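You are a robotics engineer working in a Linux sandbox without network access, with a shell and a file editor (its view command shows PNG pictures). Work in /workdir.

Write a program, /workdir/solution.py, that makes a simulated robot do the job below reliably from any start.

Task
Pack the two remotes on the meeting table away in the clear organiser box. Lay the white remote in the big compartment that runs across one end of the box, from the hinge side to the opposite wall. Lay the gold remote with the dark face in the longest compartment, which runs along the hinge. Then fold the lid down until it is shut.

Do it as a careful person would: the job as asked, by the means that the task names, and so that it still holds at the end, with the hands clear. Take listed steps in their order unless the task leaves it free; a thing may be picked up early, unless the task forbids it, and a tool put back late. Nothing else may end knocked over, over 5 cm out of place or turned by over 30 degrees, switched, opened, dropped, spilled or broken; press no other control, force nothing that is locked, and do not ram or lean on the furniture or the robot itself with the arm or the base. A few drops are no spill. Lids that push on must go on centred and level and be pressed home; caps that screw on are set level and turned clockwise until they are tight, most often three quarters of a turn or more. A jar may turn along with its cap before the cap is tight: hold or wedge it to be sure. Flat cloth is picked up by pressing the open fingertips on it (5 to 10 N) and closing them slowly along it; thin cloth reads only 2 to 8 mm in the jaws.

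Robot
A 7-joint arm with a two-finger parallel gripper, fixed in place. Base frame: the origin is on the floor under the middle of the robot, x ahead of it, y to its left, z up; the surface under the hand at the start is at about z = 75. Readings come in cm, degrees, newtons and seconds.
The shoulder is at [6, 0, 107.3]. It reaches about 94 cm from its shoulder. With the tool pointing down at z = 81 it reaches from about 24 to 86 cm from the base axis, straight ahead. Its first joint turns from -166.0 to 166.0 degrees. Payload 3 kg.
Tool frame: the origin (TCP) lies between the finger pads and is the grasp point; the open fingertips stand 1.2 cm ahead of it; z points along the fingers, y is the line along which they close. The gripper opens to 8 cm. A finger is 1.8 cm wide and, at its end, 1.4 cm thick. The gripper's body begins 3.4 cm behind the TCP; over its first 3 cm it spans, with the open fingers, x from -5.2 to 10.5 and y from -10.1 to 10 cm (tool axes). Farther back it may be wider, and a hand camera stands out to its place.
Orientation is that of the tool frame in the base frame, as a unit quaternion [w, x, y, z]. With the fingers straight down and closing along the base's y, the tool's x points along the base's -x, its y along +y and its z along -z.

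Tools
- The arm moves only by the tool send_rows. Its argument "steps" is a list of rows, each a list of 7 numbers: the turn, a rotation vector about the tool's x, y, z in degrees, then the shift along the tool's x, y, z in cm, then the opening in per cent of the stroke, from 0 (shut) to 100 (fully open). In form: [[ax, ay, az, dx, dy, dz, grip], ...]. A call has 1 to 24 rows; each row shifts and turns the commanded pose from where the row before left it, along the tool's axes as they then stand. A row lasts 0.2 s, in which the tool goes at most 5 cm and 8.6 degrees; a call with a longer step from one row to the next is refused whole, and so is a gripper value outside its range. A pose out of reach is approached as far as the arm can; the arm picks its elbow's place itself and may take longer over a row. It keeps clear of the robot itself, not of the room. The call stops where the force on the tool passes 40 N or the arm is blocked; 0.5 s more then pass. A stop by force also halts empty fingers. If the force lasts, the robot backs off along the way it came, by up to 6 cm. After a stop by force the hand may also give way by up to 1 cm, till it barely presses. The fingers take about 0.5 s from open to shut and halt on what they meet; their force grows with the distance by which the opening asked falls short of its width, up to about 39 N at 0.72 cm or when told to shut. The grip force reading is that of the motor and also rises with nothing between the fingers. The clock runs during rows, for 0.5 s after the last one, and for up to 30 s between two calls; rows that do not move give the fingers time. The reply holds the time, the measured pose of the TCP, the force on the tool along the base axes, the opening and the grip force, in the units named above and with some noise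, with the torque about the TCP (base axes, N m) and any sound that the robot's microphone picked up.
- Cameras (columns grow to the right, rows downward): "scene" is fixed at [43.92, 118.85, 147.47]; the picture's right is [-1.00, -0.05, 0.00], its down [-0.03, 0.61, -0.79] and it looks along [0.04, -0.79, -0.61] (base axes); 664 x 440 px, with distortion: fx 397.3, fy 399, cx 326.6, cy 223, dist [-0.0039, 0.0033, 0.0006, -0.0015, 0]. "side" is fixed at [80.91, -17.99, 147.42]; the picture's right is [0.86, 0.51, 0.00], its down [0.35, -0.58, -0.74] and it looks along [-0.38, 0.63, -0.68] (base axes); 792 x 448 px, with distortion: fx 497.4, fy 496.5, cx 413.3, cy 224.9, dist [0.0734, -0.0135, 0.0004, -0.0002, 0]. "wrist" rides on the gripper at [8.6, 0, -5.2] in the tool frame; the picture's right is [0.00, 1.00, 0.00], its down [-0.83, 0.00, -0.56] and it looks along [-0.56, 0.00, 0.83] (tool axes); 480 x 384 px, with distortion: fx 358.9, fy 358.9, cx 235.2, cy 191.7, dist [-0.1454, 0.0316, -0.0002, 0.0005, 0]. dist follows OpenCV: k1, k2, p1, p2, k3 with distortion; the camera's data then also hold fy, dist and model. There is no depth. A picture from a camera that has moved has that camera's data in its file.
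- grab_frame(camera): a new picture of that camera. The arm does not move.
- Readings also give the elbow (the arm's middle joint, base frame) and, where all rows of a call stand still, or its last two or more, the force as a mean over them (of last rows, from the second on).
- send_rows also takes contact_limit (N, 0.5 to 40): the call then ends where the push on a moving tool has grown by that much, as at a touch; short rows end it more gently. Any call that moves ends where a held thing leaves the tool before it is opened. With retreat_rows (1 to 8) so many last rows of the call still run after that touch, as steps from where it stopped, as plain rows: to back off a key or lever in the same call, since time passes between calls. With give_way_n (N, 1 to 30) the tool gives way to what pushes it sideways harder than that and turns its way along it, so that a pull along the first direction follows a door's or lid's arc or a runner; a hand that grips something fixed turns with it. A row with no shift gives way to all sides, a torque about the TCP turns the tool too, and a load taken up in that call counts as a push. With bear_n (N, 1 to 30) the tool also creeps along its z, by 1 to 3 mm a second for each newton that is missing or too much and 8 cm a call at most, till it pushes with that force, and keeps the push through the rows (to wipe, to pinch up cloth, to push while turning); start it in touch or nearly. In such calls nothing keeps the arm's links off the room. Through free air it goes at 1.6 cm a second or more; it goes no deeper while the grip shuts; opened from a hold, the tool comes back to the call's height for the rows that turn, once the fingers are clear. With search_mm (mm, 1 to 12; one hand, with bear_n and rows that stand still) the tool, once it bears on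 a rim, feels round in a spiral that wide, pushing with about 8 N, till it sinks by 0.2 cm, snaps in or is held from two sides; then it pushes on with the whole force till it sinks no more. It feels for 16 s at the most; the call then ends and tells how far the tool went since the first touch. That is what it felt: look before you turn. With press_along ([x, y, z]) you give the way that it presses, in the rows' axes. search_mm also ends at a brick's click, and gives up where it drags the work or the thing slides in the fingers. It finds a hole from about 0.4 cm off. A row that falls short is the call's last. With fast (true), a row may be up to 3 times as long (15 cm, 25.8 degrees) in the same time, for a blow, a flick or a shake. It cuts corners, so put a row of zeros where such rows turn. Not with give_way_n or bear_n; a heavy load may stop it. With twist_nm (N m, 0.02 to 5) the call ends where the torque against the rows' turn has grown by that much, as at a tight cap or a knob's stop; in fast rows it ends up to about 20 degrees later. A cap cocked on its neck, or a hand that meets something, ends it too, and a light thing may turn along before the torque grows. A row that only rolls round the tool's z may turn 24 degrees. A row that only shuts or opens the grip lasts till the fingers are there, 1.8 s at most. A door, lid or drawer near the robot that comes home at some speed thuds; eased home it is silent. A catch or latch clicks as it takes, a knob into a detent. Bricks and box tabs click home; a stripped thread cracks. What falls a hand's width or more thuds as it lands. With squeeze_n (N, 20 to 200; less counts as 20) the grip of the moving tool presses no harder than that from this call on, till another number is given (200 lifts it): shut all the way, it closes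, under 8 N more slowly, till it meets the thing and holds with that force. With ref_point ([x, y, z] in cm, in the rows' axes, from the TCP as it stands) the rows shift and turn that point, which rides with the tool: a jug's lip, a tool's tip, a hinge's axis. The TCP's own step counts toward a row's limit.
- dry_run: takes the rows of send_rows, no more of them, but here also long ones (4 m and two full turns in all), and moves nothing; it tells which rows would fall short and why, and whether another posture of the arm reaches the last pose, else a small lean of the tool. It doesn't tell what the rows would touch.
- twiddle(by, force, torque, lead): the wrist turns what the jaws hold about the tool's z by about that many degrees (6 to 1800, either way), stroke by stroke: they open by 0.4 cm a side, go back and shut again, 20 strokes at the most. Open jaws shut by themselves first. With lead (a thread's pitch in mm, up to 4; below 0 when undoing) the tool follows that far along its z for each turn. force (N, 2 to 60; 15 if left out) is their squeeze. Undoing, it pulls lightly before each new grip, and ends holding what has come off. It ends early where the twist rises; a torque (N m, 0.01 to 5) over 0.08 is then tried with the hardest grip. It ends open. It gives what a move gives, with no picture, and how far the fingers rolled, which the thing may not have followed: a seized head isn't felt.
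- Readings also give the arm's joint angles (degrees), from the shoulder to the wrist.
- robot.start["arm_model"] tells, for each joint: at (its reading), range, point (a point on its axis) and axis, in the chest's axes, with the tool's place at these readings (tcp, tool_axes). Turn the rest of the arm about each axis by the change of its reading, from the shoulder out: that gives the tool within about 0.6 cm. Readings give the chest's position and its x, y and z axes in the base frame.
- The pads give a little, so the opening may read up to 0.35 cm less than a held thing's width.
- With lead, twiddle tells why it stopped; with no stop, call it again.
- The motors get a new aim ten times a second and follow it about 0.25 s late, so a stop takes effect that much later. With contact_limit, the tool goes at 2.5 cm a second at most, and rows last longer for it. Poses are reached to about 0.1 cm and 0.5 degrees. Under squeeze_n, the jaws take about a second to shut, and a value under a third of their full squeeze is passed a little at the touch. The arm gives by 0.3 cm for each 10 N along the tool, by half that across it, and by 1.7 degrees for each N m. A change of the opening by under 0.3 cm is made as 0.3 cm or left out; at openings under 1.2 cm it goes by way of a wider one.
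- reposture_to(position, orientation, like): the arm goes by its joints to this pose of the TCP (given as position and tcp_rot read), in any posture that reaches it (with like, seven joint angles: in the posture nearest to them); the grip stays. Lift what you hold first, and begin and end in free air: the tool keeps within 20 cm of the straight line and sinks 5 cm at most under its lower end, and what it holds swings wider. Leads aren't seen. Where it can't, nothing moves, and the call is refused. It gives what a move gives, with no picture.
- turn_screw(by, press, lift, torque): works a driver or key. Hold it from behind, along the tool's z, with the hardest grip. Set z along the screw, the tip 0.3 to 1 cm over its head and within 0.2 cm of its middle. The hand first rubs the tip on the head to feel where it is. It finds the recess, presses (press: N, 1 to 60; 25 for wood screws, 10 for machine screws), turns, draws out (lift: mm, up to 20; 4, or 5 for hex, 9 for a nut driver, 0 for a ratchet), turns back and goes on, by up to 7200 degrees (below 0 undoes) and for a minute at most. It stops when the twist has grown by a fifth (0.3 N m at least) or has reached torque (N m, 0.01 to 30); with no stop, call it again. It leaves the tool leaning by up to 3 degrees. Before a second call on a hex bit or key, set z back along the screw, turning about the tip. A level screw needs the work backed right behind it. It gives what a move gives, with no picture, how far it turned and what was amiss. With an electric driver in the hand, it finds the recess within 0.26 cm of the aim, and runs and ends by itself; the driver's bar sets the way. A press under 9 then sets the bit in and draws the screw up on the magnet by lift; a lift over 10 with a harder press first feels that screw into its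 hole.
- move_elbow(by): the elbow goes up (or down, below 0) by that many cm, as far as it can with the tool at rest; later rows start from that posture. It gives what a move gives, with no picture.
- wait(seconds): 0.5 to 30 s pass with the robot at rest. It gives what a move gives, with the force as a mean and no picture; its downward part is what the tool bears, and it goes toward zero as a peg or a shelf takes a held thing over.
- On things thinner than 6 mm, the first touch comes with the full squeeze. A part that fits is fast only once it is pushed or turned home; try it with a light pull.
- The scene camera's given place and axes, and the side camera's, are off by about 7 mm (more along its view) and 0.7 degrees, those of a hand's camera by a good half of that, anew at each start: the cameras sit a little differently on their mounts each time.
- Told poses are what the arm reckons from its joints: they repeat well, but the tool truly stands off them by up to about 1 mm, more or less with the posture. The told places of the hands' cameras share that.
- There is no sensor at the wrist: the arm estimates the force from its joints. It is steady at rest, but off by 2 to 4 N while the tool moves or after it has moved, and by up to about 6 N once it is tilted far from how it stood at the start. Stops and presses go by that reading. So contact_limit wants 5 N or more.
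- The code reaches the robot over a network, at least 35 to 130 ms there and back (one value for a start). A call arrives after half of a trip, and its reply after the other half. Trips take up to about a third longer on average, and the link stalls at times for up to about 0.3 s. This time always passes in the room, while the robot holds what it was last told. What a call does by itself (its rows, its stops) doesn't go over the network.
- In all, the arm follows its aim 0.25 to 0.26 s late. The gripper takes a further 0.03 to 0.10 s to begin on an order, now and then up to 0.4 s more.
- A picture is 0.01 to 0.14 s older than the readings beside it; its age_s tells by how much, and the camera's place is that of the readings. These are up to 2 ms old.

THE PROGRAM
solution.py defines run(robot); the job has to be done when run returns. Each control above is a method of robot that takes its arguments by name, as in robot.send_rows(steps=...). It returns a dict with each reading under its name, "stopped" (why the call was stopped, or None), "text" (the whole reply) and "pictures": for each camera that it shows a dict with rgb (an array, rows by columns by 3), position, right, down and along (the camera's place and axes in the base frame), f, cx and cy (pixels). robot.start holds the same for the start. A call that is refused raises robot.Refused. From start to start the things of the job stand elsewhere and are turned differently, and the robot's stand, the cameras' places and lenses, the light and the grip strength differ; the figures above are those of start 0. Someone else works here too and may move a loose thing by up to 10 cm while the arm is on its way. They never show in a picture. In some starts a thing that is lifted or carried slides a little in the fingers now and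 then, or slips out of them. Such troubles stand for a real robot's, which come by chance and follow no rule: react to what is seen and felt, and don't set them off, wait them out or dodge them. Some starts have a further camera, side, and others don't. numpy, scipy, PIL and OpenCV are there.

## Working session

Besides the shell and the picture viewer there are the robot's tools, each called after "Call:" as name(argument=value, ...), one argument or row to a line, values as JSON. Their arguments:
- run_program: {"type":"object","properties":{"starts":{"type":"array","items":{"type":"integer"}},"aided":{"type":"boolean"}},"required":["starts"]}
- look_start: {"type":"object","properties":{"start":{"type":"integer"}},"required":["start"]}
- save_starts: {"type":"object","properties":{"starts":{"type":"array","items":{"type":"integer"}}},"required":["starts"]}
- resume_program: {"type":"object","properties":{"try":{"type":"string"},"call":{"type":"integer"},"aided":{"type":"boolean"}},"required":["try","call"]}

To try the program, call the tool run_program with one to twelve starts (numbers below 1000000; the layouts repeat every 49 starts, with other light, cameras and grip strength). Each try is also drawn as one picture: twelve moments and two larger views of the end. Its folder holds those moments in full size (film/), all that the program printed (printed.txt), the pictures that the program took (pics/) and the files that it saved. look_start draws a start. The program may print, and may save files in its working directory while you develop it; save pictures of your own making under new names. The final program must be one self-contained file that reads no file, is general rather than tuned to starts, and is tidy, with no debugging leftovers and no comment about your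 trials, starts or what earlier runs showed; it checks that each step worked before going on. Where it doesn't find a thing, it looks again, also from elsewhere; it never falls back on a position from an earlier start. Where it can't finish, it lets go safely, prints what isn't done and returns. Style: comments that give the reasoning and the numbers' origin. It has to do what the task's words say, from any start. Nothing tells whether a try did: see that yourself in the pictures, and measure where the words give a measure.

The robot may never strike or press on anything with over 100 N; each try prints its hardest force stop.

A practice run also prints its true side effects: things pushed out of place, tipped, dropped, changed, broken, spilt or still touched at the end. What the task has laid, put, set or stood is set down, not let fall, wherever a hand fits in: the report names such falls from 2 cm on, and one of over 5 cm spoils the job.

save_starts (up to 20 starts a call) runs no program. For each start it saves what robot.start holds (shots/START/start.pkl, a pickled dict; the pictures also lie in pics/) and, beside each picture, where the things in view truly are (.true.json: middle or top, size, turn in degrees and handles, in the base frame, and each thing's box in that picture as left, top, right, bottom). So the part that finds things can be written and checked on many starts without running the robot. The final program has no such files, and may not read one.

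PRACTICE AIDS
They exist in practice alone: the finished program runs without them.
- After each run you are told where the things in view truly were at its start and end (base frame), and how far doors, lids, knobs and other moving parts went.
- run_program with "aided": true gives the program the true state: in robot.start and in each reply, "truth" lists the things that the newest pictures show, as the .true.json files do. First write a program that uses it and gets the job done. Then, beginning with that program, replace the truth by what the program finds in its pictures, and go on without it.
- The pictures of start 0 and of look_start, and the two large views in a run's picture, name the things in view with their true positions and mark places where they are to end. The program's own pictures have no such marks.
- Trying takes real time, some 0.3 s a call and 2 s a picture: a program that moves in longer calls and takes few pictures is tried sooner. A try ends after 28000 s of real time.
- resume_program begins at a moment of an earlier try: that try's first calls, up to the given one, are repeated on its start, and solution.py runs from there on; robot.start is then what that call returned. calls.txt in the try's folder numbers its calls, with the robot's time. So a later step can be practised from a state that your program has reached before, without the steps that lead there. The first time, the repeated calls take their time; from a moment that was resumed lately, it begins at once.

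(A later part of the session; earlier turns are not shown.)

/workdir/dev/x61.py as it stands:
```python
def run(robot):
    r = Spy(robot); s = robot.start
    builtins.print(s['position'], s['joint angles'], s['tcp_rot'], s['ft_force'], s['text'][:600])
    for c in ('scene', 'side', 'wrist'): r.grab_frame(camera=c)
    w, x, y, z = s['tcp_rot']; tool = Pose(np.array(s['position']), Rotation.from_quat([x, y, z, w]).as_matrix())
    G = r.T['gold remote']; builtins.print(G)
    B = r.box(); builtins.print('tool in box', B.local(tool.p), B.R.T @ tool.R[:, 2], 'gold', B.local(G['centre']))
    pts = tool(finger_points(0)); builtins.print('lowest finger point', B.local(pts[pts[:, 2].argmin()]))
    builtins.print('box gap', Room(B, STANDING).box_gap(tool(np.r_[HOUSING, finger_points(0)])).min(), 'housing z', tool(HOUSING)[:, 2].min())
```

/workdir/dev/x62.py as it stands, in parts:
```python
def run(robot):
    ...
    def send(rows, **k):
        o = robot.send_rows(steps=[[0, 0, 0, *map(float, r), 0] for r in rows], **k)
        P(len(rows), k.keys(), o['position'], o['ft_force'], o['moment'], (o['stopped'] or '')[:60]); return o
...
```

Call:
run_program(
  starts=[212,213,214,215,216,217,218,219,220,221,222,223],
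)

```text
start 212: the program ran to its end; ended at 740 s after 336 calls; force stops 0; side effects: gold remote was let fall 4 cm into its place; picture: runs/061_start212/film.png
truly, at the start (base frame, cm): white office remote middle [77.8, 47.9, 75.9], turned -34.0 degrees; organiser's left compartment top [58.7, 47.7, 75.2], turned -90.0 degrees; gold remote middle [41.0, 40.2, 75.9], turned -161.0 degrees; organiser's long back compartment top [63.2, 30.8, 75.2], turned -90.0 degrees; organiser lid middle [69.1, 36.0, 90.4], turned to 86.0 degrees (shut 0.0, open 191.0); organiser latch middle [67.0, 36.0, 101.0], turned to 26.0 degrees (shut 0.0, open 80.0); power key middle [40.2, 39.1, 76.9], slid to -0.0 (shut 0.0, open 0.1); fan key middle [41.3, 39.4, 76.9], slid to -0.0 (shut 0.0, open 0.1); turbo key middle [39.8, 40.1, 76.9], slid to -0.0 (shut 0.0, open 0.1); mode key middle [42.4, 39.8, 76.9], slid to -0.0 (shut 0.0, open 0.1); sleep key middle [40.9, 40.5, 76.9], slid to -0.0 (shut 0.0, open 0.1); light key middle [39.5, 41.0, 76.9], slid to -0.0 (shut 0.0, open 0.1); swing key middle [42.0, 40.9, 76.9], slid to -0.0 (shut 0.0, open 0.1); quiet key middle [40.6, 41.4, 76.9], slid to -0.0 (shut 0.0, open 0.1); lock key middle [39.2, 41.9, 76.9], slid to -0.0 (shut 0.0, open 0.1); eco key middle [41.7, 41.8, 76.9], slid to -0.0 (shut 0.0, open 0.1)
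truly, at the end (base frame, cm): white office remote middle [59.5, 47.5, 76.1], turned 89.0 degrees; organiser's left compartment top [60.1, 47.6, 75.2], turned -91.0 degrees; gold remote middle [63.9, 32.3, 76.1], turned 175.0 degrees; organiser's long back compartment top [64.3, 30.6, 75.2], turned -91.0 degrees; organiser lid middle [59.9, 35.9, 81.3], turned to -0.0 degrees (shut 0.0, open 191.0); organiser latch middle [49.2, 36.1, 80.0], turned to 25.9 degrees (shut 0.0, open 80.0); organiser box middle [59.6, 35.9, 77.7], turned -91.0 degrees; power key middle [62.7, 31.6, 77.1], slid to -0.0 (shut 0.0, open 0.1); fan key middle [63.8, 31.5, 77.1], slid to -0.0 (shut 0.0, open 0.1); plus key middle [63.3, 35.7, 77.1], slid to -0.0 (shut 0.0, open 0.1); clean key middle [64.1, 34.5, 77.1], slid to -0.0 (shut 0.0, open 0.1); mode key middle [65.0, 31.3, 77.1], slid to -0.0 (shut 0.0, open 0.1); eco key middle [65.2, 33.4, 77.1], slid to -0.0 (shut 0.0, open 0.1); timer key middle [65.3, 34.4, 77.1], slid to -0.0 (shut 0.0, open 0.1); minus key middle [65.1, 35.5, 77.1], slid to -0.0 (shut 0.0, open 0.1); minus key middle [58.3, 46.0, 77.1], slid to -0.0 (shut 0.0, open 0.1)
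truly, parts that move: organiser lid turns from 0 (shut) to 191 (open) degrees: 86 at the start, -0 to 86.1 on the way, -0 at the end; organiser latch turns from 0 (shut) to 80 (open) degrees: 26 at the start, 25.9 to 26 on the way, 25.9 at the end; power key slides from 0 (shut) to 1 (open) mm: -0 at the start, -0 to -0 on the way, -0 at the end; fan key slides from 0 (shut) to 1 (open) mm: -0 at the start, -0 to -0 on the way, -0 at the end; turbo key slides from 0 (shut) to 1 (open) mm: -0 at the start, -0 to -0 on the way, -0 at the end; mode key slides from 0 (shut) to 1 (open) mm: -0 at the start, -0 to -0 on the way, -0 at the end; sleep key slides from 0 (shut) to 1 (open) mm: -0 at the start, -0 to -0 on the way, -0 at the end; light key slides from 0 (shut) to 1 (open) mm: -0 at the start, -0 to -0 on the way, -0 at the end
Mishap: stopped in row 12: the held thing left the tool; the commanded pose is now the measured one
Mishap: stopped in row 5: the held thing left the tool; the commanded pose is now the measured one

start 213: the program ran to its end; ended at 257 s after 124 calls; force stops 0; side effects: none; picture: runs/061_start213/film.png
truly, at the start (base frame, cm): white office remote middle [69.2, 58.8, 75.9], turned 76.0 degrees; organiser's left compartment top [58.7, 47.7, 75.2], turned -90.0 degrees; gold remote middle [36.2, 18.4, 75.9], turned 4.0 degrees; organiser's long back compartment top [63.2, 30.8, 75.2], turned -90.0 degrees; organiser lid middle [69.1, 36.0, 90.4], turned to 86.0 degrees (shut 0.0, open 191.0); organiser latch middle [67.0, 36.0, 101.0], turned to 26.0 degrees (shut 0.0, open 80.0); pen barrel middle [56.1, 10.9, 75.6], turned 176.0 degrees
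truly, at the end (base frame, cm): white office remote middle [58.7, 47.5, 76.1], turned 89.0 degrees; organiser's left compartment top [58.8, 47.7, 75.2], turned -90.0 degrees; gold remote middle [62.4, 30.2, 76.1], turned -5.0 degrees; organiser's long back compartment top [63.2, 30.8, 75.2], turned -90.0 degrees; organiser lid middle [58.7, 36.0, 81.3], turned to -0.0 degrees (shut 0.0, open 191.0); organiser latch middle [48.0, 36.0, 80.0], turned to 26.0 degrees (shut 0.0, open 80.0); organiser box middle [58.5, 36.0, 77.7], turned -90.0 degrees; timer key middle [61.0, 28.1, 77.1], slid to -0.0 (shut 0.0, open 0.1); eco key middle [61.1, 29.0, 77.1], slid to -0.0 (shut 0.0, open 0.1); swing key middle [61.2, 30.0, 77.1], slid to -0.0 (shut 0.0, open 0.1); minus key middle [61.2, 26.9, 77.1], slid to -0.0 (shut 0.0, open 0.1); mode key middle [61.3, 31.1, 77.1], slid to -0.0 (shut 0.0, open 0.1); clean key middle [62.2, 28.0, 77.1], slid to -0.0 (shut 0.0, open 0.1); quiet key middle [62.3, 28.9, 77.1], slid to -0.0 (shut 0.0, open 0.1); sleep key middle [62.4, 29.9, 77.1], slid to -0.0 (shut 0.0, open 0.1); fan key middle [62.5, 31.0, 77.1], slid to -0.0 (shut 0.0, open 0.1)
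truly, parts that move: organiser lid turns from 0 (shut) to 191 (open) degrees: 86 at the start, -0 to 86 on the way, -0 at the end; organiser latch turns from 0 (shut) to 80 (open) degrees: 26 at the start, 26 to 26 on the way, 26 at the end; minus key slides from 0 (shut) to 1 (open) mm: -0 at the start, -0 to -0 on the way, -0 at the end; power key slides from 0 (shut) to 1 (open) mm: -0 at the start, -0 to -0 on the way, -0 at the end; mode key slides from 0 (shut) to 1 (open) mm: -0 at the start, -0 to -0 on the way, -0 at the end; plus key slides from 0 (shut) to 1 (open) mm: -0 at the start, -0 to -0 on the way, -0 at the end; fan key slides from 0 (shut) to 1 (open) mm: -0 at the start, -0 to -0 on the way, -0 at the end; swing key slides from 0 (shut) to 1 (open) mm: -0 at the start, -0 to -0 on the way, -0 at the end

start 214: the program ran to its end; ended at 240 s after 112 calls; force stops 0; side effects: none; picture: runs/061_start214/film.png
truly, at the start (base frame, cm): white office remote middle [46.3, 70.4, 75.9], turned 36.0 degrees; organiser's left compartment top [58.7, 37.7, 75.2], turned -90.0 degrees; gold remote middle [39.1, 3.6, 75.9], turned 177.0 degrees; organiser's long back compartment top [63.2, 20.8, 75.2], turned -90.0 degrees; organiser lid middle [69.1, 26.0, 90.4], turned to 86.0 degrees (shut 0.0, open 191.0); organiser latch middle [67.0, 26.0, 101.0], turned to 26.0 degrees (shut 0.0, open 80.0)
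truly, at the end (base frame, cm): white office remote middle [58.0, 37.6, 76.1], turned -90.0 degrees; organiser's left compartment top [58.7, 37.7, 75.2], turned -90.0 degrees; gold remote middle [62.4, 21.5, 76.1], turned -4.0 degrees; organiser's long back compartment top [63.2, 20.8, 75.2], turned -90.0 degrees; organiser lid middle [58.7, 26.0, 81.3], turned to -0.0 degrees (shut 0.0, open 191.0); organiser latch middle [48.0, 26.0, 80.0], turned to 26.0 degrees (shut 0.0, open 80.0); organiser box middle [58.5, 26.0, 77.7], turned -90.0 degrees; timer key middle [61.1, 19.4, 77.1], slid to -0.0 (shut 0.0, open 0.1); swing key middle [61.2, 21.2, 77.1], slid to -0.0 (shut 0.0, open 0.1); mode key middle [61.3, 22.4, 77.1], slid to -0.0 (shut 0.0, open 0.1); minus key middle [61.3, 18.2, 77.1], slid to -0.0 (shut 0.0, open 0.1); quiet key middle [62.3, 20.2, 77.1], slid to -0.0 (shut 0.0, open 0.1); sleep key middle [62.4, 21.2, 77.1], slid to -0.0 (shut 0.0, open 0.1); fan key middle [62.4, 22.3, 77.1], slid to -0.0 (shut 0.0, open 0.1); plus key middle [63.1, 18.1, 77.1], slid to -0.0 (shut 0.0, open 0.1); light key middle [63.5, 20.2, 77.1], slid to -0.0 (shut 0.0, open 0.1)
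truly, parts that move: organiser lid turns from 0 (shut) to 191 (open) degrees: 86 at the start, -0 to 86 on the way, -0 at the end; organiser latch turns from 0 (shut) to 80 (open) degrees: 26 at the start, 26 to 26 on the way, 26 at the end; minus key slides from 0 (shut) to 1 (open) mm: -0 at the start, -0 to -0 on the way, -0 at the end; plus key slides from 0 (shut) to 1 (open) mm: -0 at the start, -0 to -0 on the way, -0 at the end; turbo key slides from 0 (shut) to 1 (open) mm: -0 at the start, -0 to -0 on the way, -0 at the end; mode key slides from 0 (shut) to 1 (open) mm: -0 at the start, -0 to -0 on the way, -0 at the end; fan key slides from 0 (shut) to 1 (open) mm: -0 at the start, -0 to -0 on the way, -0 at the end; power key slides from 0 (shut) to 1 (open) mm: -0 at the start, -0 to -0 on the way, -0 at the end

start 215: the program ran to its end; ended at 356 s after 159 calls; force stops 0; side effects: none; picture: runs/061_start215/film.png
truly, at the start (base frame, cm): white office remote middle [54.3, 74.5, 75.9], turned 126.0 degrees; organiser's left compartment top [58.7, 42.7, 75.2], turned -90.0 degrees; gold remote middle [44.4, 28.6, 75.9], turned 3.0 degrees; organiser's long back compartment top [63.2, 25.8, 75.2], turned -90.0 degrees; organiser lid middle [69.1, 31.0, 90.4], turned to 86.0 degrees (shut 0.0, open 191.0); organiser latch middle [67.0, 31.0, 101.0], turned to 26.0 degrees (shut 0.0, open 80.0); timer key middle [43.4, 26.4, 76.9], slid to -0.0 (shut 0.0, open 0.1); minus key middle [43.7, 25.3, 76.9], slid to -0.0 (shut 0.0, open 0.1); eco key middle [43.3, 27.3, 76.9], slid to -0.0 (shut 0.0, open 0.1); swing key middle [43.3, 28.3, 76.9], slid to -0.0 (shut 0.0, open 0.1); clean key middle [44.5, 26.4, 76.9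], slid to -0.0 (shut 0.0, open 0.1); quiet key middle [44.5, 27.4, 76.9], slid to -0.0 (shut 0.0, open 0.1); plus key middle [45.5, 25.4, 76.9], slid to -0.0 (shut 0.0, open 0.1); sleep key middle [44.4, 28.3, 76.9], slid to -0.0 (shut 0.0, open 0.1); mode key middle [43.2, 29.4, 76.9], slid to -0.0 (shut 0.0, open 0.1); lock key middle [45.7, 26.5, 76.9], slid to -0.0 (shut 0.0, open 0.1)
truly, at the end (base frame, cm): white office remote middle [59.1, 42.5, 76.1], turned 91.0 degrees; organiser's left compartment top [58.8, 42.7, 75.2], turned -90.0 degrees; gold remote middle [62.3, 27.1, 76.1], turned -5.0 degrees; organiser's long back compartment top [63.2, 25.8, 75.2], turned -90.0 degrees; organiser lid middle [58.7, 31.0, 81.3], turned to -0.0 degrees (shut 0.0, open 191.0); organiser latch middle [48.0, 31.0, 80.0], turned to 26.0 degrees (shut 0.0, open 80.0); organiser box middle [58.5, 31.0, 77.7], turned -90.0 degrees; eco key middle [61.1, 25.9, 77.1], slid to -0.0 (shut 0.0, open 0.1); minus key middle [61.1, 23.9, 77.1], slid to -0.0 (shut 0.0, open 0.1); mode key middle [61.2, 28.0, 77.1], slid to -0.0 (shut 0.0, open 0.1); clean key middle [62.1, 24.9, 77.1], slid to -0.0 (shut 0.0, open 0.1); sleep key middle [62.3, 26.8, 77.1], slid to -0.0 (shut 0.0, open 0.1); fan key middle [62.4, 27.9, 77.1], slid to -0.0 (shut 0.0, open 0.1); plus key middle [62.9, 23.7, 77.1], slid to -0.0 (shut 0.0, open 0.1); lock key middle [63.3, 24.8, 77.1], slid to -0.0 (shut 0.0, open 0.1); turbo key middle [63.4, 26.7, 77.1], slid to -0.0 (shut 0.0, open 0.1)
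truly, parts that move: organiser lid turns from 0 (shut) to 191 (open) degrees: 86 at the start, -0 to 86.1 on the way, -0 at the end; organiser latch turns from 0 (shut) to 80 (open) degrees: 26 at the start, 26 to 26 on the way, 26 at the end; timer key slides from 0 (shut) to 1 (open) mm: -0 at the start, -0 to -0 on the way, -0 at the end; minus key slides from 0 (shut) to 1 (open) mm: -0 at the start, -0 to -0 on the way, -0 at the end; eco key slides from 0 (shut) to 1 (open) mm: -0 at the start, -0 to -0 on the way, -0 at the end; swing key slides from 0 (shut) to 1 (open) mm: -0 at the start, -0 to -0 on the way, -0 at the end; clean key slides from 0 (shut) to 1 (open) mm: -0 at the start, -0 to -0 on the way, -0 at the end; quiet key slides from 0 (shut) to 1 (open) mm: -0 at the start, -0 to -0 on the way, -0 at the end
Mishap: stopped in row 14: the held thing left the tool; the commanded pose is now the measured one

start 216: the program ran to its end; ended at 254 s after 123 calls; force stops 0; side effects: gold remote was let fall 3 cm into its place; picture: runs/061_start216/film.png
truly, at the start (base frame, cm): white office remote middle [70.9, 60.7, 75.9], turned -28.0 degrees; organiser's left compartment top [58.7, 42.7, 75.2], turned -90.0 degrees; gold remote middle [39.8, 51.6, 75.9], turned -76.0 degrees; organiser's long back compartment top [63.2, 25.8, 75.2], turned -90.0 degrees; organiser lid middle [69.1, 31.0, 90.4], turned to 86.0 degrees (shut 0.0, open 191.0); organiser latch middle [67.0, 31.0, 101.0], turned to 26.0 degrees (shut 0.0, open 80.0); plus key middle [36.8, 49.9, 76.9], slid to -0.0 (shut 0.0, open 0.1); lock key middle [37.9, 49.9, 76.9], slid to -0.0 (shut 0.0, open 0.1); light key middle [38.8, 50.2, 76.9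], slid to -0.0 (shut 0.0, open 0.1); turbo key middle [39.7, 50.4, 76.9], slid to -0.0 (shut 0.0, open 0.1); clean key middle [37.6, 51.0, 76.9], slid to -0.0 (shut 0.0, open 0.1); quiet key middle [38.5, 51.3, 76.9], slid to -0.0 (shut 0.0, open 0.1)
truly, at the end (base frame, cm): white office remote middle [58.1, 42.5, 76.1], turned -90.0 degrees; organiser's left compartment top [58.8, 42.7, 75.2], turned -90.0 degrees; gold remote middle [62.8, 26.9, 76.1], turned 172.0 degrees; organiser's long back compartment top [63.2, 25.8, 75.2], turned -90.0 degrees; organiser lid middle [58.8, 31.0, 81.3], turned to -0.0 degrees (shut 0.0, open 191.0); organiser latch middle [48.1, 31.0, 80.0], turned to 26.0 degrees (shut 0.0, open 80.0); organiser box middle [58.5, 31.0, 77.7], turned -90.0 degrees; power key middle [61.5, 26.3, 77.1], slid to -0.0 (shut 0.0, open 0.1); turbo key middle [61.7, 27.4, 77.1], slid to -0.0 (shut 0.0, open 0.1); light key middle [61.8, 28.3, 77.1], slid to -0.0 (shut 0.0, open 0.1); lock key middle [62.0, 29.3, 77.1], slid to -0.0 (shut 0.0, open 0.1); fan key middle [62.7, 26.1, 77.1], slid to -0.0 (shut 0.0, open 0.1); sleep key middle [62.8, 27.2, 77.1], slid to -0.0 (shut 0.0, open 0.1); plus key middle [62.4, 30.3, 77.1], slid to -0.0 (shut 0.0, open 0.1); mode key middle [63.8, 25.9, 77.1], slid to -0.0 (shut 0.0, open 0.1); minus key middle [64.1, 30.1, 77.1], slid to -0.0 (shut 0.0, open 0.1)
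truly, parts that move: organiser lid turns from 0 (shut) to 191 (open) degrees: 86 at the start, -0 to 86.2 on the way, -0 at the end; organiser latch turns from 0 (shut) to 80 (open) degrees: 26 at the start, 26 to 26 on the way, 26 at the end; plus key slides from 0 (shut) to 1 (open) mm: -0 at the start, -0 to -0 on the way, -0 at the end; lock key slides from 0 (shut) to 1 (open) mm: -0 at the start, -0 to -0 on the way, -0 at the end; light key slides from 0 (shut) to 1 (open) mm: -0 at the start, -0 to -0 on the way, -0 at the end; turbo key slides from 0 (shut) to 1 (open) mm: -0 at the start, -0 to -0 on the way, -0 at the end; clean key slides from 0 (shut) to 1 (open) mm: -0 at the start, -0 to -0 on the way, -0 at the end; quiet key slides from 0 (shut) to 1 (open) mm: -0 at the start, -0 to -0 on the way, -0 at the end

start 217: the program ran to its end; ended at 185 s after 100 calls; force stops 0; side effects: gold remote was let fall 3 cm into its place; picture: runs/061_start217/film.png
truly, at the start (base frame, cm): white office remote middle [57.3, 71.3, 75.9], turned -18.0 degrees; organiser's left compartment top [53.7, 42.7, 75.2], turned -90.0 degrees; gold remote middle [37.9, 27.7, 75.9], turned 12.0 degrees; organiser's long back compartment top [58.2, 25.8, 75.2], turned -90.0 degrees; organiser lid middle [64.1, 31.0, 90.4], turned to 86.0 degrees (shut 0.0, open 191.0); organiser latch middle [62.0, 31.0, 101.0], turned to 26.0 degrees (shut 0.0, open 80.0); pen barrel middle [51.2, 5.9, 75.6], turned 176.0 degrees; pen barrel middle [53.8, 2.1, 75.6], turned 146.0 degrees; pen cap middle [56.1, 6.5, 75.8], turned 81.0 degrees
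truly, at the end (base frame, cm): white office remote middle [53.6, 42.7, 76.1], turned -89.0 degrees; organiser's left compartment top [53.8, 42.7, 75.2], turned -90.0 degrees; gold remote middle [57.6, 28.4, 76.1], turned -4.0 degrees; organiser's long back compartment top [58.2, 25.8, 75.2], turned -90.0 degrees; organiser lid middle [53.8, 31.0, 81.3], turned to -0.0 degrees (shut 0.0, open 191.0); organiser latch middle [43.1, 31.0, 80.0], turned to 26.0 degrees (shut 0.0, open 80.0); organiser box middle [53.5, 31.0, 77.7], turned -90.0 degrees; timer key middle [56.3, 26.3, 77.1], slid to -0.0 (shut 0.0, open 0.1); minus key middle [56.5, 25.1, 77.1], slid to -0.0 (shut 0.0, open 0.1); eco key middle [56.4, 27.2, 77.1], slid to -0.0 (shut 0.0, open 0.1); mode key middle [56.6, 29.3, 77.1], slid to -0.0 (shut 0.0, open 0.1); clean key middle [57.5, 26.2, 77.1], slid to -0.0 (shut 0.0, open 0.1); quiet key middle [57.5, 27.1, 77.1], slid to -0.0 (shut 0.0, open 0.1); sleep key middle [57.6, 28.1, 77.1], slid to -0.0 (shut 0.0, open 0.1); plus key middle [58.3, 25.0, 77.1], slid to -0.0 (shut 0.0, open 0.1); fan key middle [57.7, 29.2, 77.1], slid to -0.0 (shut 0.0, open 0.1)
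truly, parts that move: organiser lid turns from 0 (shut) to 191 (open) degrees: 86 at the start, -0 to 86 on the way, -0 at the end; organiser latch turns from 0 (shut) to 80 (open) degrees: 26 at the start, 26 to 26 on the way, 26 at the end; plus key slides from 0 (shut) to 1 (open) mm: -0 at the start, -0 to -0 on the way, -0 at the end; lock key slides from 0 (shut) to 1 (open) mm: -0 at the start, -0 to -0 on the way, -0 at the end; light key slides from 0 (shut) to 1 (open) mm: -0 at the start, -0 to -0 on the way, -0 at the end; clean key slides from 0 (shut) to 1 (open) mm: -0 at the start, -0 to -0 on the way, -0 at the end; turbo key slides from 0 (shut) to 1 (open) mm: -0 at the start, -0 to -0 on the way, -0 at the end; quiet key slides from 0 (shut) to 1 (open) mm: -0 at the start, -0 to -0 on the way, -0 at the end

start 218: the program ran to its end; ended at 204 s after 101 calls; force stops 0; side effects: gold remote was let fall 4 cm into its place; picture: runs/061_start218/film.png
truly, at the start (base frame, cm): white office remote middle [37.1, 68.8, 75.9], turned -43.0 degrees; organiser's left compartment top [58.7, 42.7, 75.2], turned -90.0 degrees; gold remote middle [40.1, 44.1, 75.9], turned -81.0 degrees; organiser's long back compartment top [63.2, 25.8, 75.2], turned -90.0 degrees; organiser lid middle [69.1, 31.0, 90.4], turned to 86.0 degrees (shut 0.0, open 191.0); organiser latch middle [67.0, 31.0, 101.0], turned to 26.0 degrees (shut 0.0, open 80.0)
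truly, at the end (base frame, cm): white office remote middle [57.8, 42.5, 76.1], turned -91.0 degrees; organiser's left compartment top [58.8, 42.7, 75.2], turned -90.0 degrees; gold remote middle [62.5, 27.2, 76.1], turned 171.0 degrees; organiser's long back compartment top [63.2, 25.8, 75.2], turned -90.0 degrees; organiser lid middle [58.7, 31.0, 81.3], turned to -0.0 degrees (shut 0.0, open 191.0); organiser latch middle [48.0, 31.0, 80.0], turned to 26.0 degrees (shut 0.0, open 80.0); organiser box middle [58.5, 31.0, 77.7], turned -90.0 degrees; power key middle [61.3, 26.5, 77.1], slid to -0.0 (shut 0.0, open 0.1); turbo key middle [61.5, 27.6, 77.1], slid to -0.0 (shut 0.0, open 0.1); lock key middle [61.7, 29.5, 77.1], slid to -0.0 (shut 0.0, open 0.1); fan key middle [62.4, 26.3, 77.1], slid to -0.0 (shut 0.0, open 0.1); sleep key middle [62.6, 27.5, 77.1], slid to -0.0 (shut 0.0, open 0.1); quiet key middle [62.7, 28.4, 77.1], slid to -0.0 (shut 0.0, open 0.1); plus key middle [62.1, 30.6, 77.1], slid to -0.0 (shut 0.0, open 0.1); mode key middle [63.6, 26.1, 77.1], slid to -0.0 (shut 0.0, open 0.1); timer key middle [64.0, 29.2, 77.1], slid to -0.0 (shut 0.0, open 0.1)
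truly, parts that move: organiser lid turns from 0 (shut) to 191 (open) degrees: 86 at the start, -0 to 86 on the way, -0 at the end; organiser latch turns from 0 (shut) to 80 (open) degrees: 26 at the start, 26 to 26 on the way, 26 at the end; power key slides from 0 (shut) to 1 (open) mm: -0 at the start, -0 to -0 on the way, -0 at the end; fan key slides from 0 (shut) to 1 (open) mm: -0 at the start, -0 to -0 on the way, -0 at the end; plus key slides from 0 (shut) to 1 (open) mm: -0 at the start, -0 to -0 on the way, -0 at the end; mode key slides from 0 (shut) to 1 (open) mm: -0 at the start, -0 to -0 on the way, -0 at the end; minus key slides from 0 (shut) to 1 (open) mm: -0 at the start, -0 to -0 on the way, -0 at the end; turbo key slides from 0 (shut) to 1 (open) mm: -0 at the start, -0 to -0 on the way, -0 at the end

start 219: the program ran to its end; ended at 185 s after 97 calls; force stops 0; side effects: gold remote was let fall 2 cm into its place; picture: runs/061_start219/film.png
truly, at the start (base frame, cm): white office remote middle [36.5, 54.3, 75.9], turned -135.0 degrees; organiser's left compartment top [60.8, 29.3, 75.2], turned -45.0 degrees; gold remote middle [46.4, 9.2, 75.9], turned 33.0 degrees; organiser's long back compartment top [75.9, 20.5, 75.2], turned -45.0 degrees; organiser lid middle [76.4, 28.4, 90.4], turned to 86.0 degrees (shut 0.0, open 191.0); organiser latch middle [75.0, 26.9, 101.0], turned to 26.0 degrees (shut 0.0, open 80.0)
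truly, at the end (base frame, cm): white office remote middle [60.8, 29.3, 76.1], turned -45.0 degrees; organiser's left compartment top [60.8, 29.3, 75.2], turned -45.0 degrees; gold remote middle [75.7, 19.7, 76.1], turned 40.0 degrees; organiser's long back compartment top [75.9, 20.5, 75.2], turned -45.0 degrees; organiser lid middle [69.1, 21.0, 81.3], turned to -0.0 degrees (shut 0.0, open 191.0); organiser latch middle [61.5, 13.4, 80.0], turned to 26.0 degrees (shut 0.0, open 80.0); lock key middle [58.9, 25.6, 77.1], slid to -0.0 (shut 0.0, open 0.1); clean key middle [58.0, 26.5, 77.1], slid to -0.0 (shut 0.0, open 0.1); light key middle [59.7, 26.4, 77.1], slid to -0.0 (shut 0.0, open 0.1); timer key middle [57.1, 27.4, 77.1], slid to -0.0 (shut 0.0, open 0.1); quiet key middle [58.8, 27.3, 77.1], slid to -0.0 (shut 0.0, open 0.1); turbo key middle [60.4, 27.1, 77.1], slid to -0.0 (shut 0.0, open 0.1); eco key middle [57.9, 28.2, 77.1], slid to -0.0 (shut 0.0, open 0.1); sleep key middle [59.5, 28.0, 77.1], slid to -0.0 (shut 0.0, open 0.1); swing key middle [58.6, 28.9, 77.1], slid to -0.0 (shut 0.0, open 0.1); fan key middle [61.1, 28.4, 77.1], slid to -0.0 (shut 0.0, open 0.1)
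truly, parts that move: organiser lid turns from 0 (shut) to 191 (open) degrees: 86 at the start, -0 to 86 on the way, -0 at the end; organiser latch turns from 0 (shut) to 80 (open) degrees: 26 at the start, 26 to 26 on the way, 26 at the end; power key slides from 0 (shut) to 1 (open) mm: -0 at the start, -0 to -0 on the way, -0 at the end; plus key slides from 0 (shut) to 1 (open) mm: -0 at the start, -0 to -0 on the way, -0 at the end; fan key slides from 0 (shut) to 1 (open) mm: -0 at the start, -0 to -0 on the way, -0 at the end; mode key slides from 0 (shut) to 1 (open) mm: -0 at the start, -0 to -0 on the way, -0 at the end; minus key slides from 0 (shut) to 1 (open) mm: -0 at the start, -0 to -0 on the way, -0 at the end; turbo key slides from 0 (shut) to 1 (open) mm: -0 at the start, -0 to -0 on the way, -0 at the end

start 220: the program ran to its end; ended at 439 s after 202 calls; force stops 0; side effects: gold remote was let fall 4 cm into its place; picture: runs/061_start220/film.png
truly, at the start (base frame, cm): white office remote middle [76.2, 46.9, 75.9], turned -17.0 degrees; organiser's left compartment top [58.7, 42.7, 75.2], turned -90.0 degrees; gold remote middle [37.3, 45.0, 75.9], turned -89.0 degrees; organiser's long back compartment top [63.2, 25.8, 75.2], turned -90.0 degrees; organiser lid middle [69.1, 31.0, 90.4], turned to 86.0 degrees (shut 0.0, open 191.0)
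truly, at the end (base frame, cm): white office remote middle [59.2, 42.6, 76.1], turned -91.0 degrees; organiser's left compartment top [59.2, 42.7, 75.2], turned -90.0 degrees; gold remote middle [62.8, 27.1, 76.1], turned 175.0 degrees; organiser's long back compartment top [63.5, 25.8, 75.2], turned -90.0 degrees; organiser lid middle [59.1, 31.0, 81.3], turned to -0.0 degrees (shut 0.0, open 191.0); organiser latch middle [48.4, 31.1, 80.0], turned to 25.9 degrees (shut 0.0, open 80.0); organiser box middle [58.9, 31.0, 77.7], turned -90.0 degrees; power key middle [61.6, 26.4, 77.1], slid to -0.0 (shut 0.0, open 0.1); fan key middle [62.7, 26.3, 77.1], slid to -0.0 (shut 0.0, open 0.1); plus key middle [62.2, 30.5, 77.1], slid to -0.0 (shut 0.0, open 0.1); quiet key middle [62.9, 28.3, 77.1], slid to -0.0 (shut 0.0, open 0.1); mode key middle [63.9, 26.2, 77.1], slid to -0.0 (shut 0.0, open 0.1); swing key middle [64.0, 27.3, 77.1], slid to -0.0 (shut 0.0, open 0.1); timer key middle [64.2, 29.2, 77.1], slid to -0.0 (shut 0.0, open 0.1); minus key middle [64.0, 30.3, 77.1], slid to -0.0 (shut 0.0, open 0.1); lock key middle [55.2, 41.4, 77.1], slid to -0.0 (shut 0.0, open 0.1)
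truly, parts that move: organiser lid turns from 0 (shut) to 191 (open) degrees: 86 at the start, -0 to 86 on the way, -0 at the end; organiser latch turns from 0 (shut) to 80 (open) degrees: 26 at the start, 25.9 to 26 on the way, 25.9 at the end; plus key slides from 0 (shut) to 1 (open) mm: -0 at the start, -0 to -0 on the way, -0 at the end; power key slides from 0 (shut) to 1 (open) mm: -0 at the start, -0 to -0 on the way, -0 at the end; turbo key slides from 0 (shut) to 1 (open) mm: -0 at the start, -0 to -0 on the way, -0 at the end; light key slides from 0 (shut) to 1 (open) mm: -0 at the start, -0 to -0 on the way, -0 at the end; fan key slides from 0 (shut) to 1 (open) mm: -0 at the start, -0 to -0 on the way, -0 at the end; lock key slides from 0 (shut) to 1 (open) mm: -0 at the start, -0 to -0 on the way, -0 at the end

start 221: the program ran to its end; ended at 178 s after 100 calls; force stops 0; side effects: gold remote was let fall 4 cm into its place; picture: runs/061_start221/film.png
truly, at the start (base frame, cm): white office remote middle [2.8, 69.7, 75.9], turned 140.0 degrees; organiser's left compartment top [14.8, 68.2, 75.2], turned -45.0 degrees; gold remote middle [19.7, 27.8, 75.9], turned -153.0 degrees; organiser's long back compartment top [29.9, 59.4, 75.2], turned -45.0 degrees; organiser lid middle [30.5, 67.3, 90.4], turned to 86.0 degrees (shut 0.0, open 191.0); organiser latch middle [29.0, 65.8, 101.0], turned to 26.0 degrees (shut 0.0, open 80.0); minus key middle [3.2, 67.8, 76.9], slid to -0.0 (shut 0.0, open 0.1); power key middle [2.0, 68.8, 76.9], slid to -0.0 (shut 0.0, open 0.1); plus key middle [0.8, 69.7, 76.9], slid to -0.0 (shut 0.0, open 0.1); mode key middle [3.7, 69.5, 76.9], slid to -0.0 (shut 0.0, open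 0.1); fan key middle [2.4, 70.6, 76.9], slid to -0.0 (shut 0.0, open 0.1); swing key middle [4.9, 70.2, 76.9], slid to -0.0 (shut 0.0, open 0.1); sleep key middle [3.9, 71.1, 76.9], slid to -0.0 (shut 0.0, open 0.1); eco key middle [5.6, 71.1, 76.9], slid to -0.0 (shut 0.0, open 0.1); turbo key middle [2.9, 71.9, 76.9], slid to -0.0 (shut 0.0, open 0.1); quiet key middle [4.6, 71.9, 76.9], slid to -0.0 (shut 0.0, open 0.1)
truly, at the end (base frame, cm): white office remote middle [14.8, 68.0, 76.1], turned 136.0 degrees; organiser's left compartment top [14.8, 68.2, 75.2], turned -45.0 degrees; gold remote middle [28.7, 60.4, 76.1], turned -142.0 degrees; organiser's long back compartment top [29.9, 59.4, 75.2], turned -45.0 degrees; organiser lid middle [23.1, 59.9, 81.3], turned to -0.0 degrees (shut 0.0, open 191.0); organiser latch middle [15.5, 52.3, 80.0], turned to 26.0 degrees (shut 0.0, open 80.0); organiser box middle [22.9, 59.7, 77.7], turned -45.0 degrees; power key middle [28.4, 59.1, 77.1], slid to -0.0 (shut 0.0, open 0.1); fan key middle [29.3, 59.8, 77.1], slid to -0.0 (shut 0.0, open 0.1); plus key middle [26.0, 62.5, 77.1], slid to -0.0 (shut 0.0, open 0.1); mode key middle [30.2, 60.5, 77.1], slid to -0.0 (shut 0.0, open 0.1); minus key middle [27.4, 63.6, 77.1], slid to -0.0 (shut 0.0, open 0.1); minus key middle [15.1, 66.1, 77.1], slid to -0.0 (shut 0.0, open 0.1); power key middle [14.0, 67.1, 77.1], slid to -0.0 (shut 0.0, open 0.1); mode key middle [15.8, 67.7, 77.1], slid to -0.0 (shut 0.0, open 0.1); swing key middle [17.0, 68.4, 77.1], slid to -0.0 (shut 0.0, open 0.1)
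truly, parts that move: organiser lid turns from 0 (shut) to 191 (open) degrees: 86 at the start, -0 to 86.5 on the way, -0 at the end; organiser latch turns from 0 (shut) to 80 (open) degrees: 26 at the start, 26 to 26 on the way, 26 at the end; minus key slides from 0 (shut) to 1 (open) mm: -0 at the start, -0 to -0 on the way, -0 at the end; power key slides from 0 (shut) to 1 (open) mm: -0 at the start, -0 to -0 on the way, -0 at the end; plus key slides from 0 (shut) to 1 (open) mm: -0 at the start, -0 to -0 on the way, -0 at the end; mode key slides from 0 (shut) to 1 (open) mm: -0 at the start, -0 to -0 on the way, -0 at the end; fan key slides from 0 (shut) to 1 (open) mm: -0 at the start, -0 to -0 on the way, -0 at the end; swing key slides from 0 (shut) to 1 (open) mm: -0 at the start, -0 to -0 on the way, -0 at the end

start 222: the program ran to its end; ended at 772 s after 233 calls; force stops 0; side effects: none; picture: runs/061_start222/film.png
truly, at the start (base frame, cm): white office remote middle [36.6, 65.7, 75.9], turned 60.0 degrees; organiser's left compartment top [53.7, 42.7, 75.2], turned -90.0 degrees; gold remote middle [36.6, 35.5, 75.9], turned -24.0 degrees; organiser's long back compartment top [58.2, 25.8, 75.2], turned -90.0 degrees; organiser lid middle [64.1, 31.0, 90.4], turned to 86.0 degrees (shut 0.0, open 191.0); organiser latch middle [62.0, 31.0, 101.0], turned to 26.0 degrees (shut 0.0, open 80.0); pen barrel middle [51.1, 5.9, 75.6], turned 176.0 degrees; plus key middle [36.0, 32.1, 76.9], slid to -0.0 (shut 0.0, open 0.1); pen cap middle [56.1, 6.5, 75.8], turned 81.0 degrees; lock key middle [36.7, 33.0, 76.9], slid to -0.0 (shut 0.0, open 0.1); pen barrel middle [53.7, 2.1, 75.6], turned 146.0 degrees; pen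 cap middle [58.1, 8.8, 75.8], turned -96.0 degrees; clean key middle [35.7, 33.4, 76.9], slid to -0.0 (shut 0.0, open 0.1); light key middle [37.1, 33.8, 76.9], slid to -0.0 (shut 0.0, open 0.1); organiser box middle [53.4, 31.0, 77.7], turned -90.0 degrees; quiet key middle [36.1, 34.3, 76.9], slid to -0.0 (shut 0.0, open 0.1)
truly, at the end (base frame, cm): white office remote middle [53.7, 42.6, 76.1], turned 89.0 degrees; organiser's left compartment top [53.8, 42.7, 75.2], turned -90.0 degrees; gold remote middle [61.8, 30.3, 77.5], turned 3.0 degrees; organiser's long back compartment top [58.2, 25.8, 75.2], turned -90.0 degrees; organiser lid middle [64.1, 31.0, 90.4], turned to 85.9 degrees (shut 0.0, open 191.0); organiser latch middle [62.0, 31.0, 101.0], turned to 26.0 degrees (shut 0.0, open 80.0); pen cap middle [58.1, 8.8, 75.8], turned -96.0 degrees; pen cap middle [56.1, 6.5, 75.8], turned 81.0 degrees; cable port cover middle [85.0, 20.0, 74.4], turned -90.0 degrees; pen barrel middle [53.7, 2.1, 75.6], turned 146.0 degrees; pen barrel middle [51.1, 5.9, 75.6], turned 176.0 degrees; battery cover middle [61.0, 34.0, 77.5], slid to 0.0 (shut 0.0, open 5.4); organiser box middle [53.5, 31.0, 77.7], turned -90.0 degrees
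truly, parts that move: organiser lid turns from 0 (shut) to 191 (open) degrees: 86 at the start, 85.9 to 86 on the way, 85.9 at the end; organiser latch turns from 0 (shut) to 80 (open) degrees: 26 at the start, 26 to 26 on the way, 26 at the end; plus key slides from 0 (shut) to 1 (open) mm: -0 at the start, -0 to -0 on the way, -0 at the end; lock key slides from 0 (shut) to 1 (open) mm: -0 at the start, -0 to -0 on the way, -0 at the end; clean key slides from 0 (shut) to 1 (open) mm: -0 at the start, -0 to -0 on the way, -0 at the end; light key slides from 0 (shut) to 1 (open) mm: -0 at the start, -0 to -0 on the way, -0 at the end; quiet key slides from 0 (shut) to 1 (open) mm: -0 at the start, -0 to -0 on the way, -0 at the end; turbo key slides from 0 (shut) to 1 (open) mm: -0 at the start, -0 to -0 on the way, -0 at the end
Mishap: stopped in row 19: the held thing left the tool; the commanded pose is now the measured one
Mishap: stopped in row 7: the held thing left the tool; the commanded pose is now the measured one
Giving up: the gold remote was not found
Not done: the gold remote is not in its compartment; the lid is not shut

start 223: the program ran to its end; ended at 214 s after 105 calls; force stops 0; side effects: gold remote was let fall 3 cm into its place; picture: runs/061_start223/film.png
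truly, at the start (base frame, cm): white office remote middle [93.8, 15.7, 75.9], turned 102.0 degrees; organiser's left compartment top [75.3, -14.8, 75.2], turned -135.0 degrees; gold remote middle [49.2, -14.0, 75.9], turned -53.0 degrees; organiser's long back compartment top [66.5, -29.9, 75.2], turned -135.0 degrees; organiser lid middle [74.3, -30.5, 90.4], turned to 86.0 degrees (shut 0.0, open 191.0); organiser latch middle [72.8, -29.0, 101.0], turned to 26.0 degrees (shut 0.0, open 80.0); minus key middle [46.0, -15.3, 76.9], slid to -0.0 (shut 0.0, open 0.1); plus key middle [47.1, -16.7, 76.9], slid to -0.0 (shut 0.0, open 0.1); mode key middle [49.2, -12.6, 76.9], slid to -0.0 (shut 0.0, open 0.1); fan key middle [49.9, -13.5, 76.9], slid to -0.0 (shut 0.0, open 0.1); power key middle [50.6, -14.4, 76.9], slid to -0.0 (shut 0.0, open 0.1)
truly, at the end (base frame, cm): white office remote middle [75.3, -14.8, 76.1], turned 44.0 degrees; organiser's left compartment top [75.2, -14.8, 75.2], turned -135.0 degrees; gold remote middle [62.7, -32.0, 76.1], turned -54.0 degrees; organiser's long back compartment top [66.4, -29.9, 75.2], turned -135.0 degrees; organiser lid middle [66.9, -23.1, 81.3], turned to -0.0 degrees (shut 0.0, open 191.0); organiser latch middle [59.3, -15.5, 80.0], turned to 26.0 degrees (shut 0.0, open 80.0); organiser box middle [66.7, -22.9, 77.7], turned -135.0 degrees; mode key middle [62.7, -30.6, 77.1], slid to -0.0 (shut 0.0, open 0.1); swing key middle [61.8, -31.3, 77.1], slid to -0.0 (shut 0.0, open 0.1); eco key middle [61.0, -31.8, 77.1], slid to -0.0 (shut 0.0, open 0.1); timer key middle [60.3, -32.4, 77.1], slid to -0.0 (shut 0.0, open 0.1); minus key middle [59.5, -33.2, 77.1], slid to -0.0 (shut 0.0, open 0.1); fan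 key middle [63.4, -31.5, 77.1], slid to -0.0 (shut 0.0, open 0.1); sleep key middle [62.5, -32.2, 77.1], slid to -0.0 (shut 0.0, open 0.1); quiet key middle [61.7, -32.8, 77.1], slid to -0.0 (shut 0.0, open 0.1); clean key middle [60.9, -33.3, 77.1], slid to -0.0 (shut 0.0, open 0.1)
truly, parts that move: organiser lid turns from 0 (shut) to 191 (open) degrees: 86 at the start, -0 to 86.9 on the way, -0 at the end; organiser latch turns from 0 (shut) to 80 (open) degrees: 26 at the start, 26 to 26 on the way, 26 at the end; minus key slides from 0 (shut) to 1 (open) mm: -0 at the start, -0 to -0 on the way, -0 at the end; plus key slides from 0 (shut) to 1 (open) mm: -0 at the start, -0 to -0 on the way, -0 at the end; mode key slides from 0 (shut) to 1 (open) mm: -0 at the start, -0 to -0 on the way, -0 at the end; fan key slides from 0 (shut) to 1 (open) mm: -0 at the start, -0 to -0 on the way, -0 at the end; power key slides from 0 (shut) to 1 (open) mm: -0 at the start, -0 to -0 on the way, -0 at the end; turbo key slides from 0 (shut) to 1 (open) mm: -0 at the start, -0 to -0 on the way, -0 at the end
```

View /workdir/runs/061_start222/film.png

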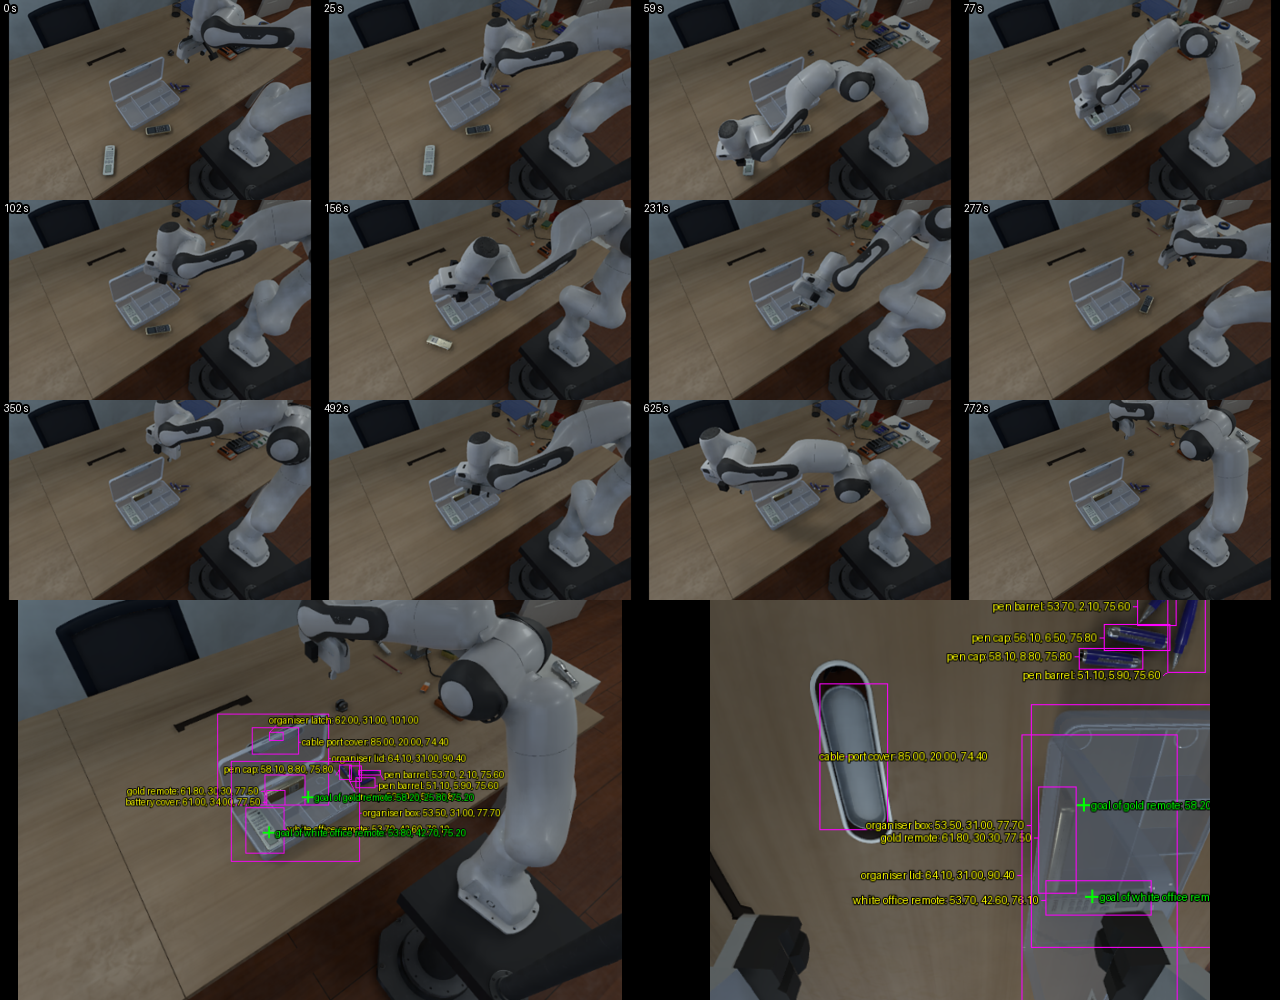

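```bash
cd /workdir/runs/061_start222; cat calls.txt | tr '\n' ';' | sed 's/ s /:/g; s/send_rows/R/g; s/grab_frame/G/g; s/dry_run/d/g' | cut -c1-3500; echo; ls pics | grep png | tr '\n' ' '
```

```text
1 0.8:R;2 0.8:G;3 0.9:G;4 9.1:R;5 9.2:G;6 13.8:R;7 13.8:G;8 18.8:R;9 20.5:R;10 20.7:G;11 22.1:d;12 25.1:R;13 25.8:R;14 25.9:G;15 30.0:G;16 30.0:G;17 45.6:d;18 48.0:R;19 48.0:G;20 51.5:d;21 54.5:d;22 55.5:R;23 55.6:d;24 58.9:R;25 59.0:G;26 60.6:R;27 62.5:R;28 64.0:R;29 64.0:G;30 65.6:R;31 65.6:G;32 65.7:G;33 66.6:G;34 67.6:d;35 71.4:R;36 71.4:G;37 74.7:R;38 75.8:R;39 77.3:R;40 77.4:d;41 79.6:R;42 82.3:reposture_to;43 82.4:d;44 84.5:R;45 85.5:R;46 85.5:G;47 88.9:G;48 88.9:G;49 95.9:d;50 97.2:R;51 97.2:G;52 98.8:d;53 102.3:R;54 102.4:G;55 132.4:d;56 134.3:d;57 135.3:R;58 135.4:d;59 139.7:R;60 139.8:G;61 141.4:R;62 143.2:R;63 144.8:R;64 144.8:G;65 146.4:R;66 146.4:G;67 146.5:G;68 147.6:G;69 148.1:d;70 152.4:R;71 153.2:R;72 153.5:d;73 155.9:R;74 158.3:reposture_to;75 158.4:d;76 160.9:R;77 162.0:R;78 162.1:G;79 165.6:G;80 165.7:G;81 172.8:d;82 174.3:R;83 174.4:G;84 176.1:d;85 179.4:R;86 179.4:G;87 206.4:d;88 212.9:d;89 213.8:R;90 213.9:d;91 218.2:R;92 218.3:G;93 219.7:R;94 221.4:R;95 222.9:R;96 222.9:G;97 224.5:R;98 225.7:d;99 230.9:R;100 233.9:R;101 236.2:R;102 241.7:R;103 244.5:R;104 245.8:R;105 247.4:R;106 247.5:d;107 249.9:R;108 255.1:reposture_to;109 255.2:d;110 257.3:R;111 258.3:R;112 258.3:G;113 261.8:G;114 261.8:G;115 268.3:d;116 270.1:R;117 270.1:G;118 273.9:d;119 276.6:d;120 277.5:R;121 277.6:d;122 281.0:R;123 281.1:G;124 282.8:R;125 284.8:R;126 286.2:R;127 286.3:G;128 287.8:R;129 287.9:G;130 287.9:G;131 288.9:G;132 290.4:d;133 295.4:R;134 298.4:R;135 300.3:R;136 301.0:R;137 301.3:d;138 303.9:R;139 305.9:reposture_to;140 305.9:d;141 308.1:R;142 309.2:R;143 309.3:G;144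 312.4:G;145 312.4:G;146 318.9:d;147 319.9:R;148 320.0:G;149 321.6:d;150 325.0:R;151 325.0:G;152 350.5:d;153 353.8:R;154 353.9:G;155 355.2:d;156 358.6:R;157 358.6:G;158 382.8:d;159 387.3:R;160 387.3:G;161 388.6:d;162 392.3:R;163 392.3:G;164 416.0:d;165 420.9:R;166 425.9:R;167 426.8:R;168 426.9:G;169 428.4:d;170 431.8:R;171 431.8:G;172 455.7:d;173 460.0:R;174 460.0:G;175 461.5:d;176 465.8:R;177 465.8:G;178 491.9:d;179 495.4:R;180 495.4:G;181 496.9:d;182 500.3:R;183 500.3:G;184 522.8:d;185 527.7:R;186 528.7:R;187 528.7:G;188 530.2:d;189 533.8:R;190 533.8:G;191 557.2:d;192 560.8:R;193 560.8:G;194 562.3:d;195 565.6:R;196 565.7:G;197 590.7:d;198 594.0:R;199 594.1:G;200 595.4:d;201 598.8:R;202 598.8:G;203 625.3:d;204 628.6:R;205 628.7:G;206 630.2:d;207 633.6:R;208 633.6:G;209 657.7:d;210 662.6:R;211 663.6:R;212 663.6:G;213 665.1:d;214 668.7:R;215 668.7:G;216 694.9:d;217 698.5:R;218 698.5:G;219 700.0:d;220 703.4:R;221 703.4:G;222 729.8:d;223 733.2:R;224 733.2:G;225 734.9:d;226 738.4:R;227 738.4:G;228 763.2:d;229 767.4:R;230 767.4:G;231 768.9:d;232 772.2:R;233 772.3:G;

000_scene.png 000_side.png 000_wrist.png 002_scene.png 003_side.png 006_wrist.png 008_wrist.png 012_wrist.png 017_wrist.png 018_scene.png 019_side.png 023_wrist.png 031_wrist.png 036_wrist.png 038_scene.png 039_side.png 040_wrist.png 044_wrist.png 056_wrist.png 057_scene.png 058_side.png 062_wrist.png 066_wrist.png 074_wrist.png 078_wrist.png 080_scene.png 081_side.png 082_wrist.png 093_wrist.png 094_scene.png 095_side.png 099_wrist.png 102_wrist.png 110_wrist.png 114_wrist.png 133_wrist.png 134_scene.png 135_side.png 138_wrist.png 145_wrist.png 149_wrist.png 151_scene.png 152_side.png 153_wrist.png 166_wrist.png 167_scene.png 168_side.png 171_wrist.png 174_wrist.png 178_wrist.png 181_wrist.png 185_wrist.png 188_wrist.png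 194_wrist.png 197_wrist.png 201_wrist.png 204_wrist.png 208_wrist.png 211_wrist.png 216_wrist.png 219_wrist.png 223_wrist.png 226_wrist.png 230_wrist.png 233_wrist.png 237_wrist.png 240_wrist.png 245_wrist.png 248_wrist.png 252_wrist.png 255_wrist.png 258_wrist.png 262_wrist.png 265_wrist.png 268_wrist.png 
```

```bash
cd /workdir/dev; python3 - <<'P'
import cv2,numpy as np
R='../runs/061_start222/pics/'
ims=[cv2.imread(R+f+'_wrist.png') for f in ('153','166','171','174','178','181')]
cv2.imwrite('m1.png',np.vstack([np.hstack(ims[:3]),np.hstack(ims[3:])]))
P
```

```text
(no output)
```

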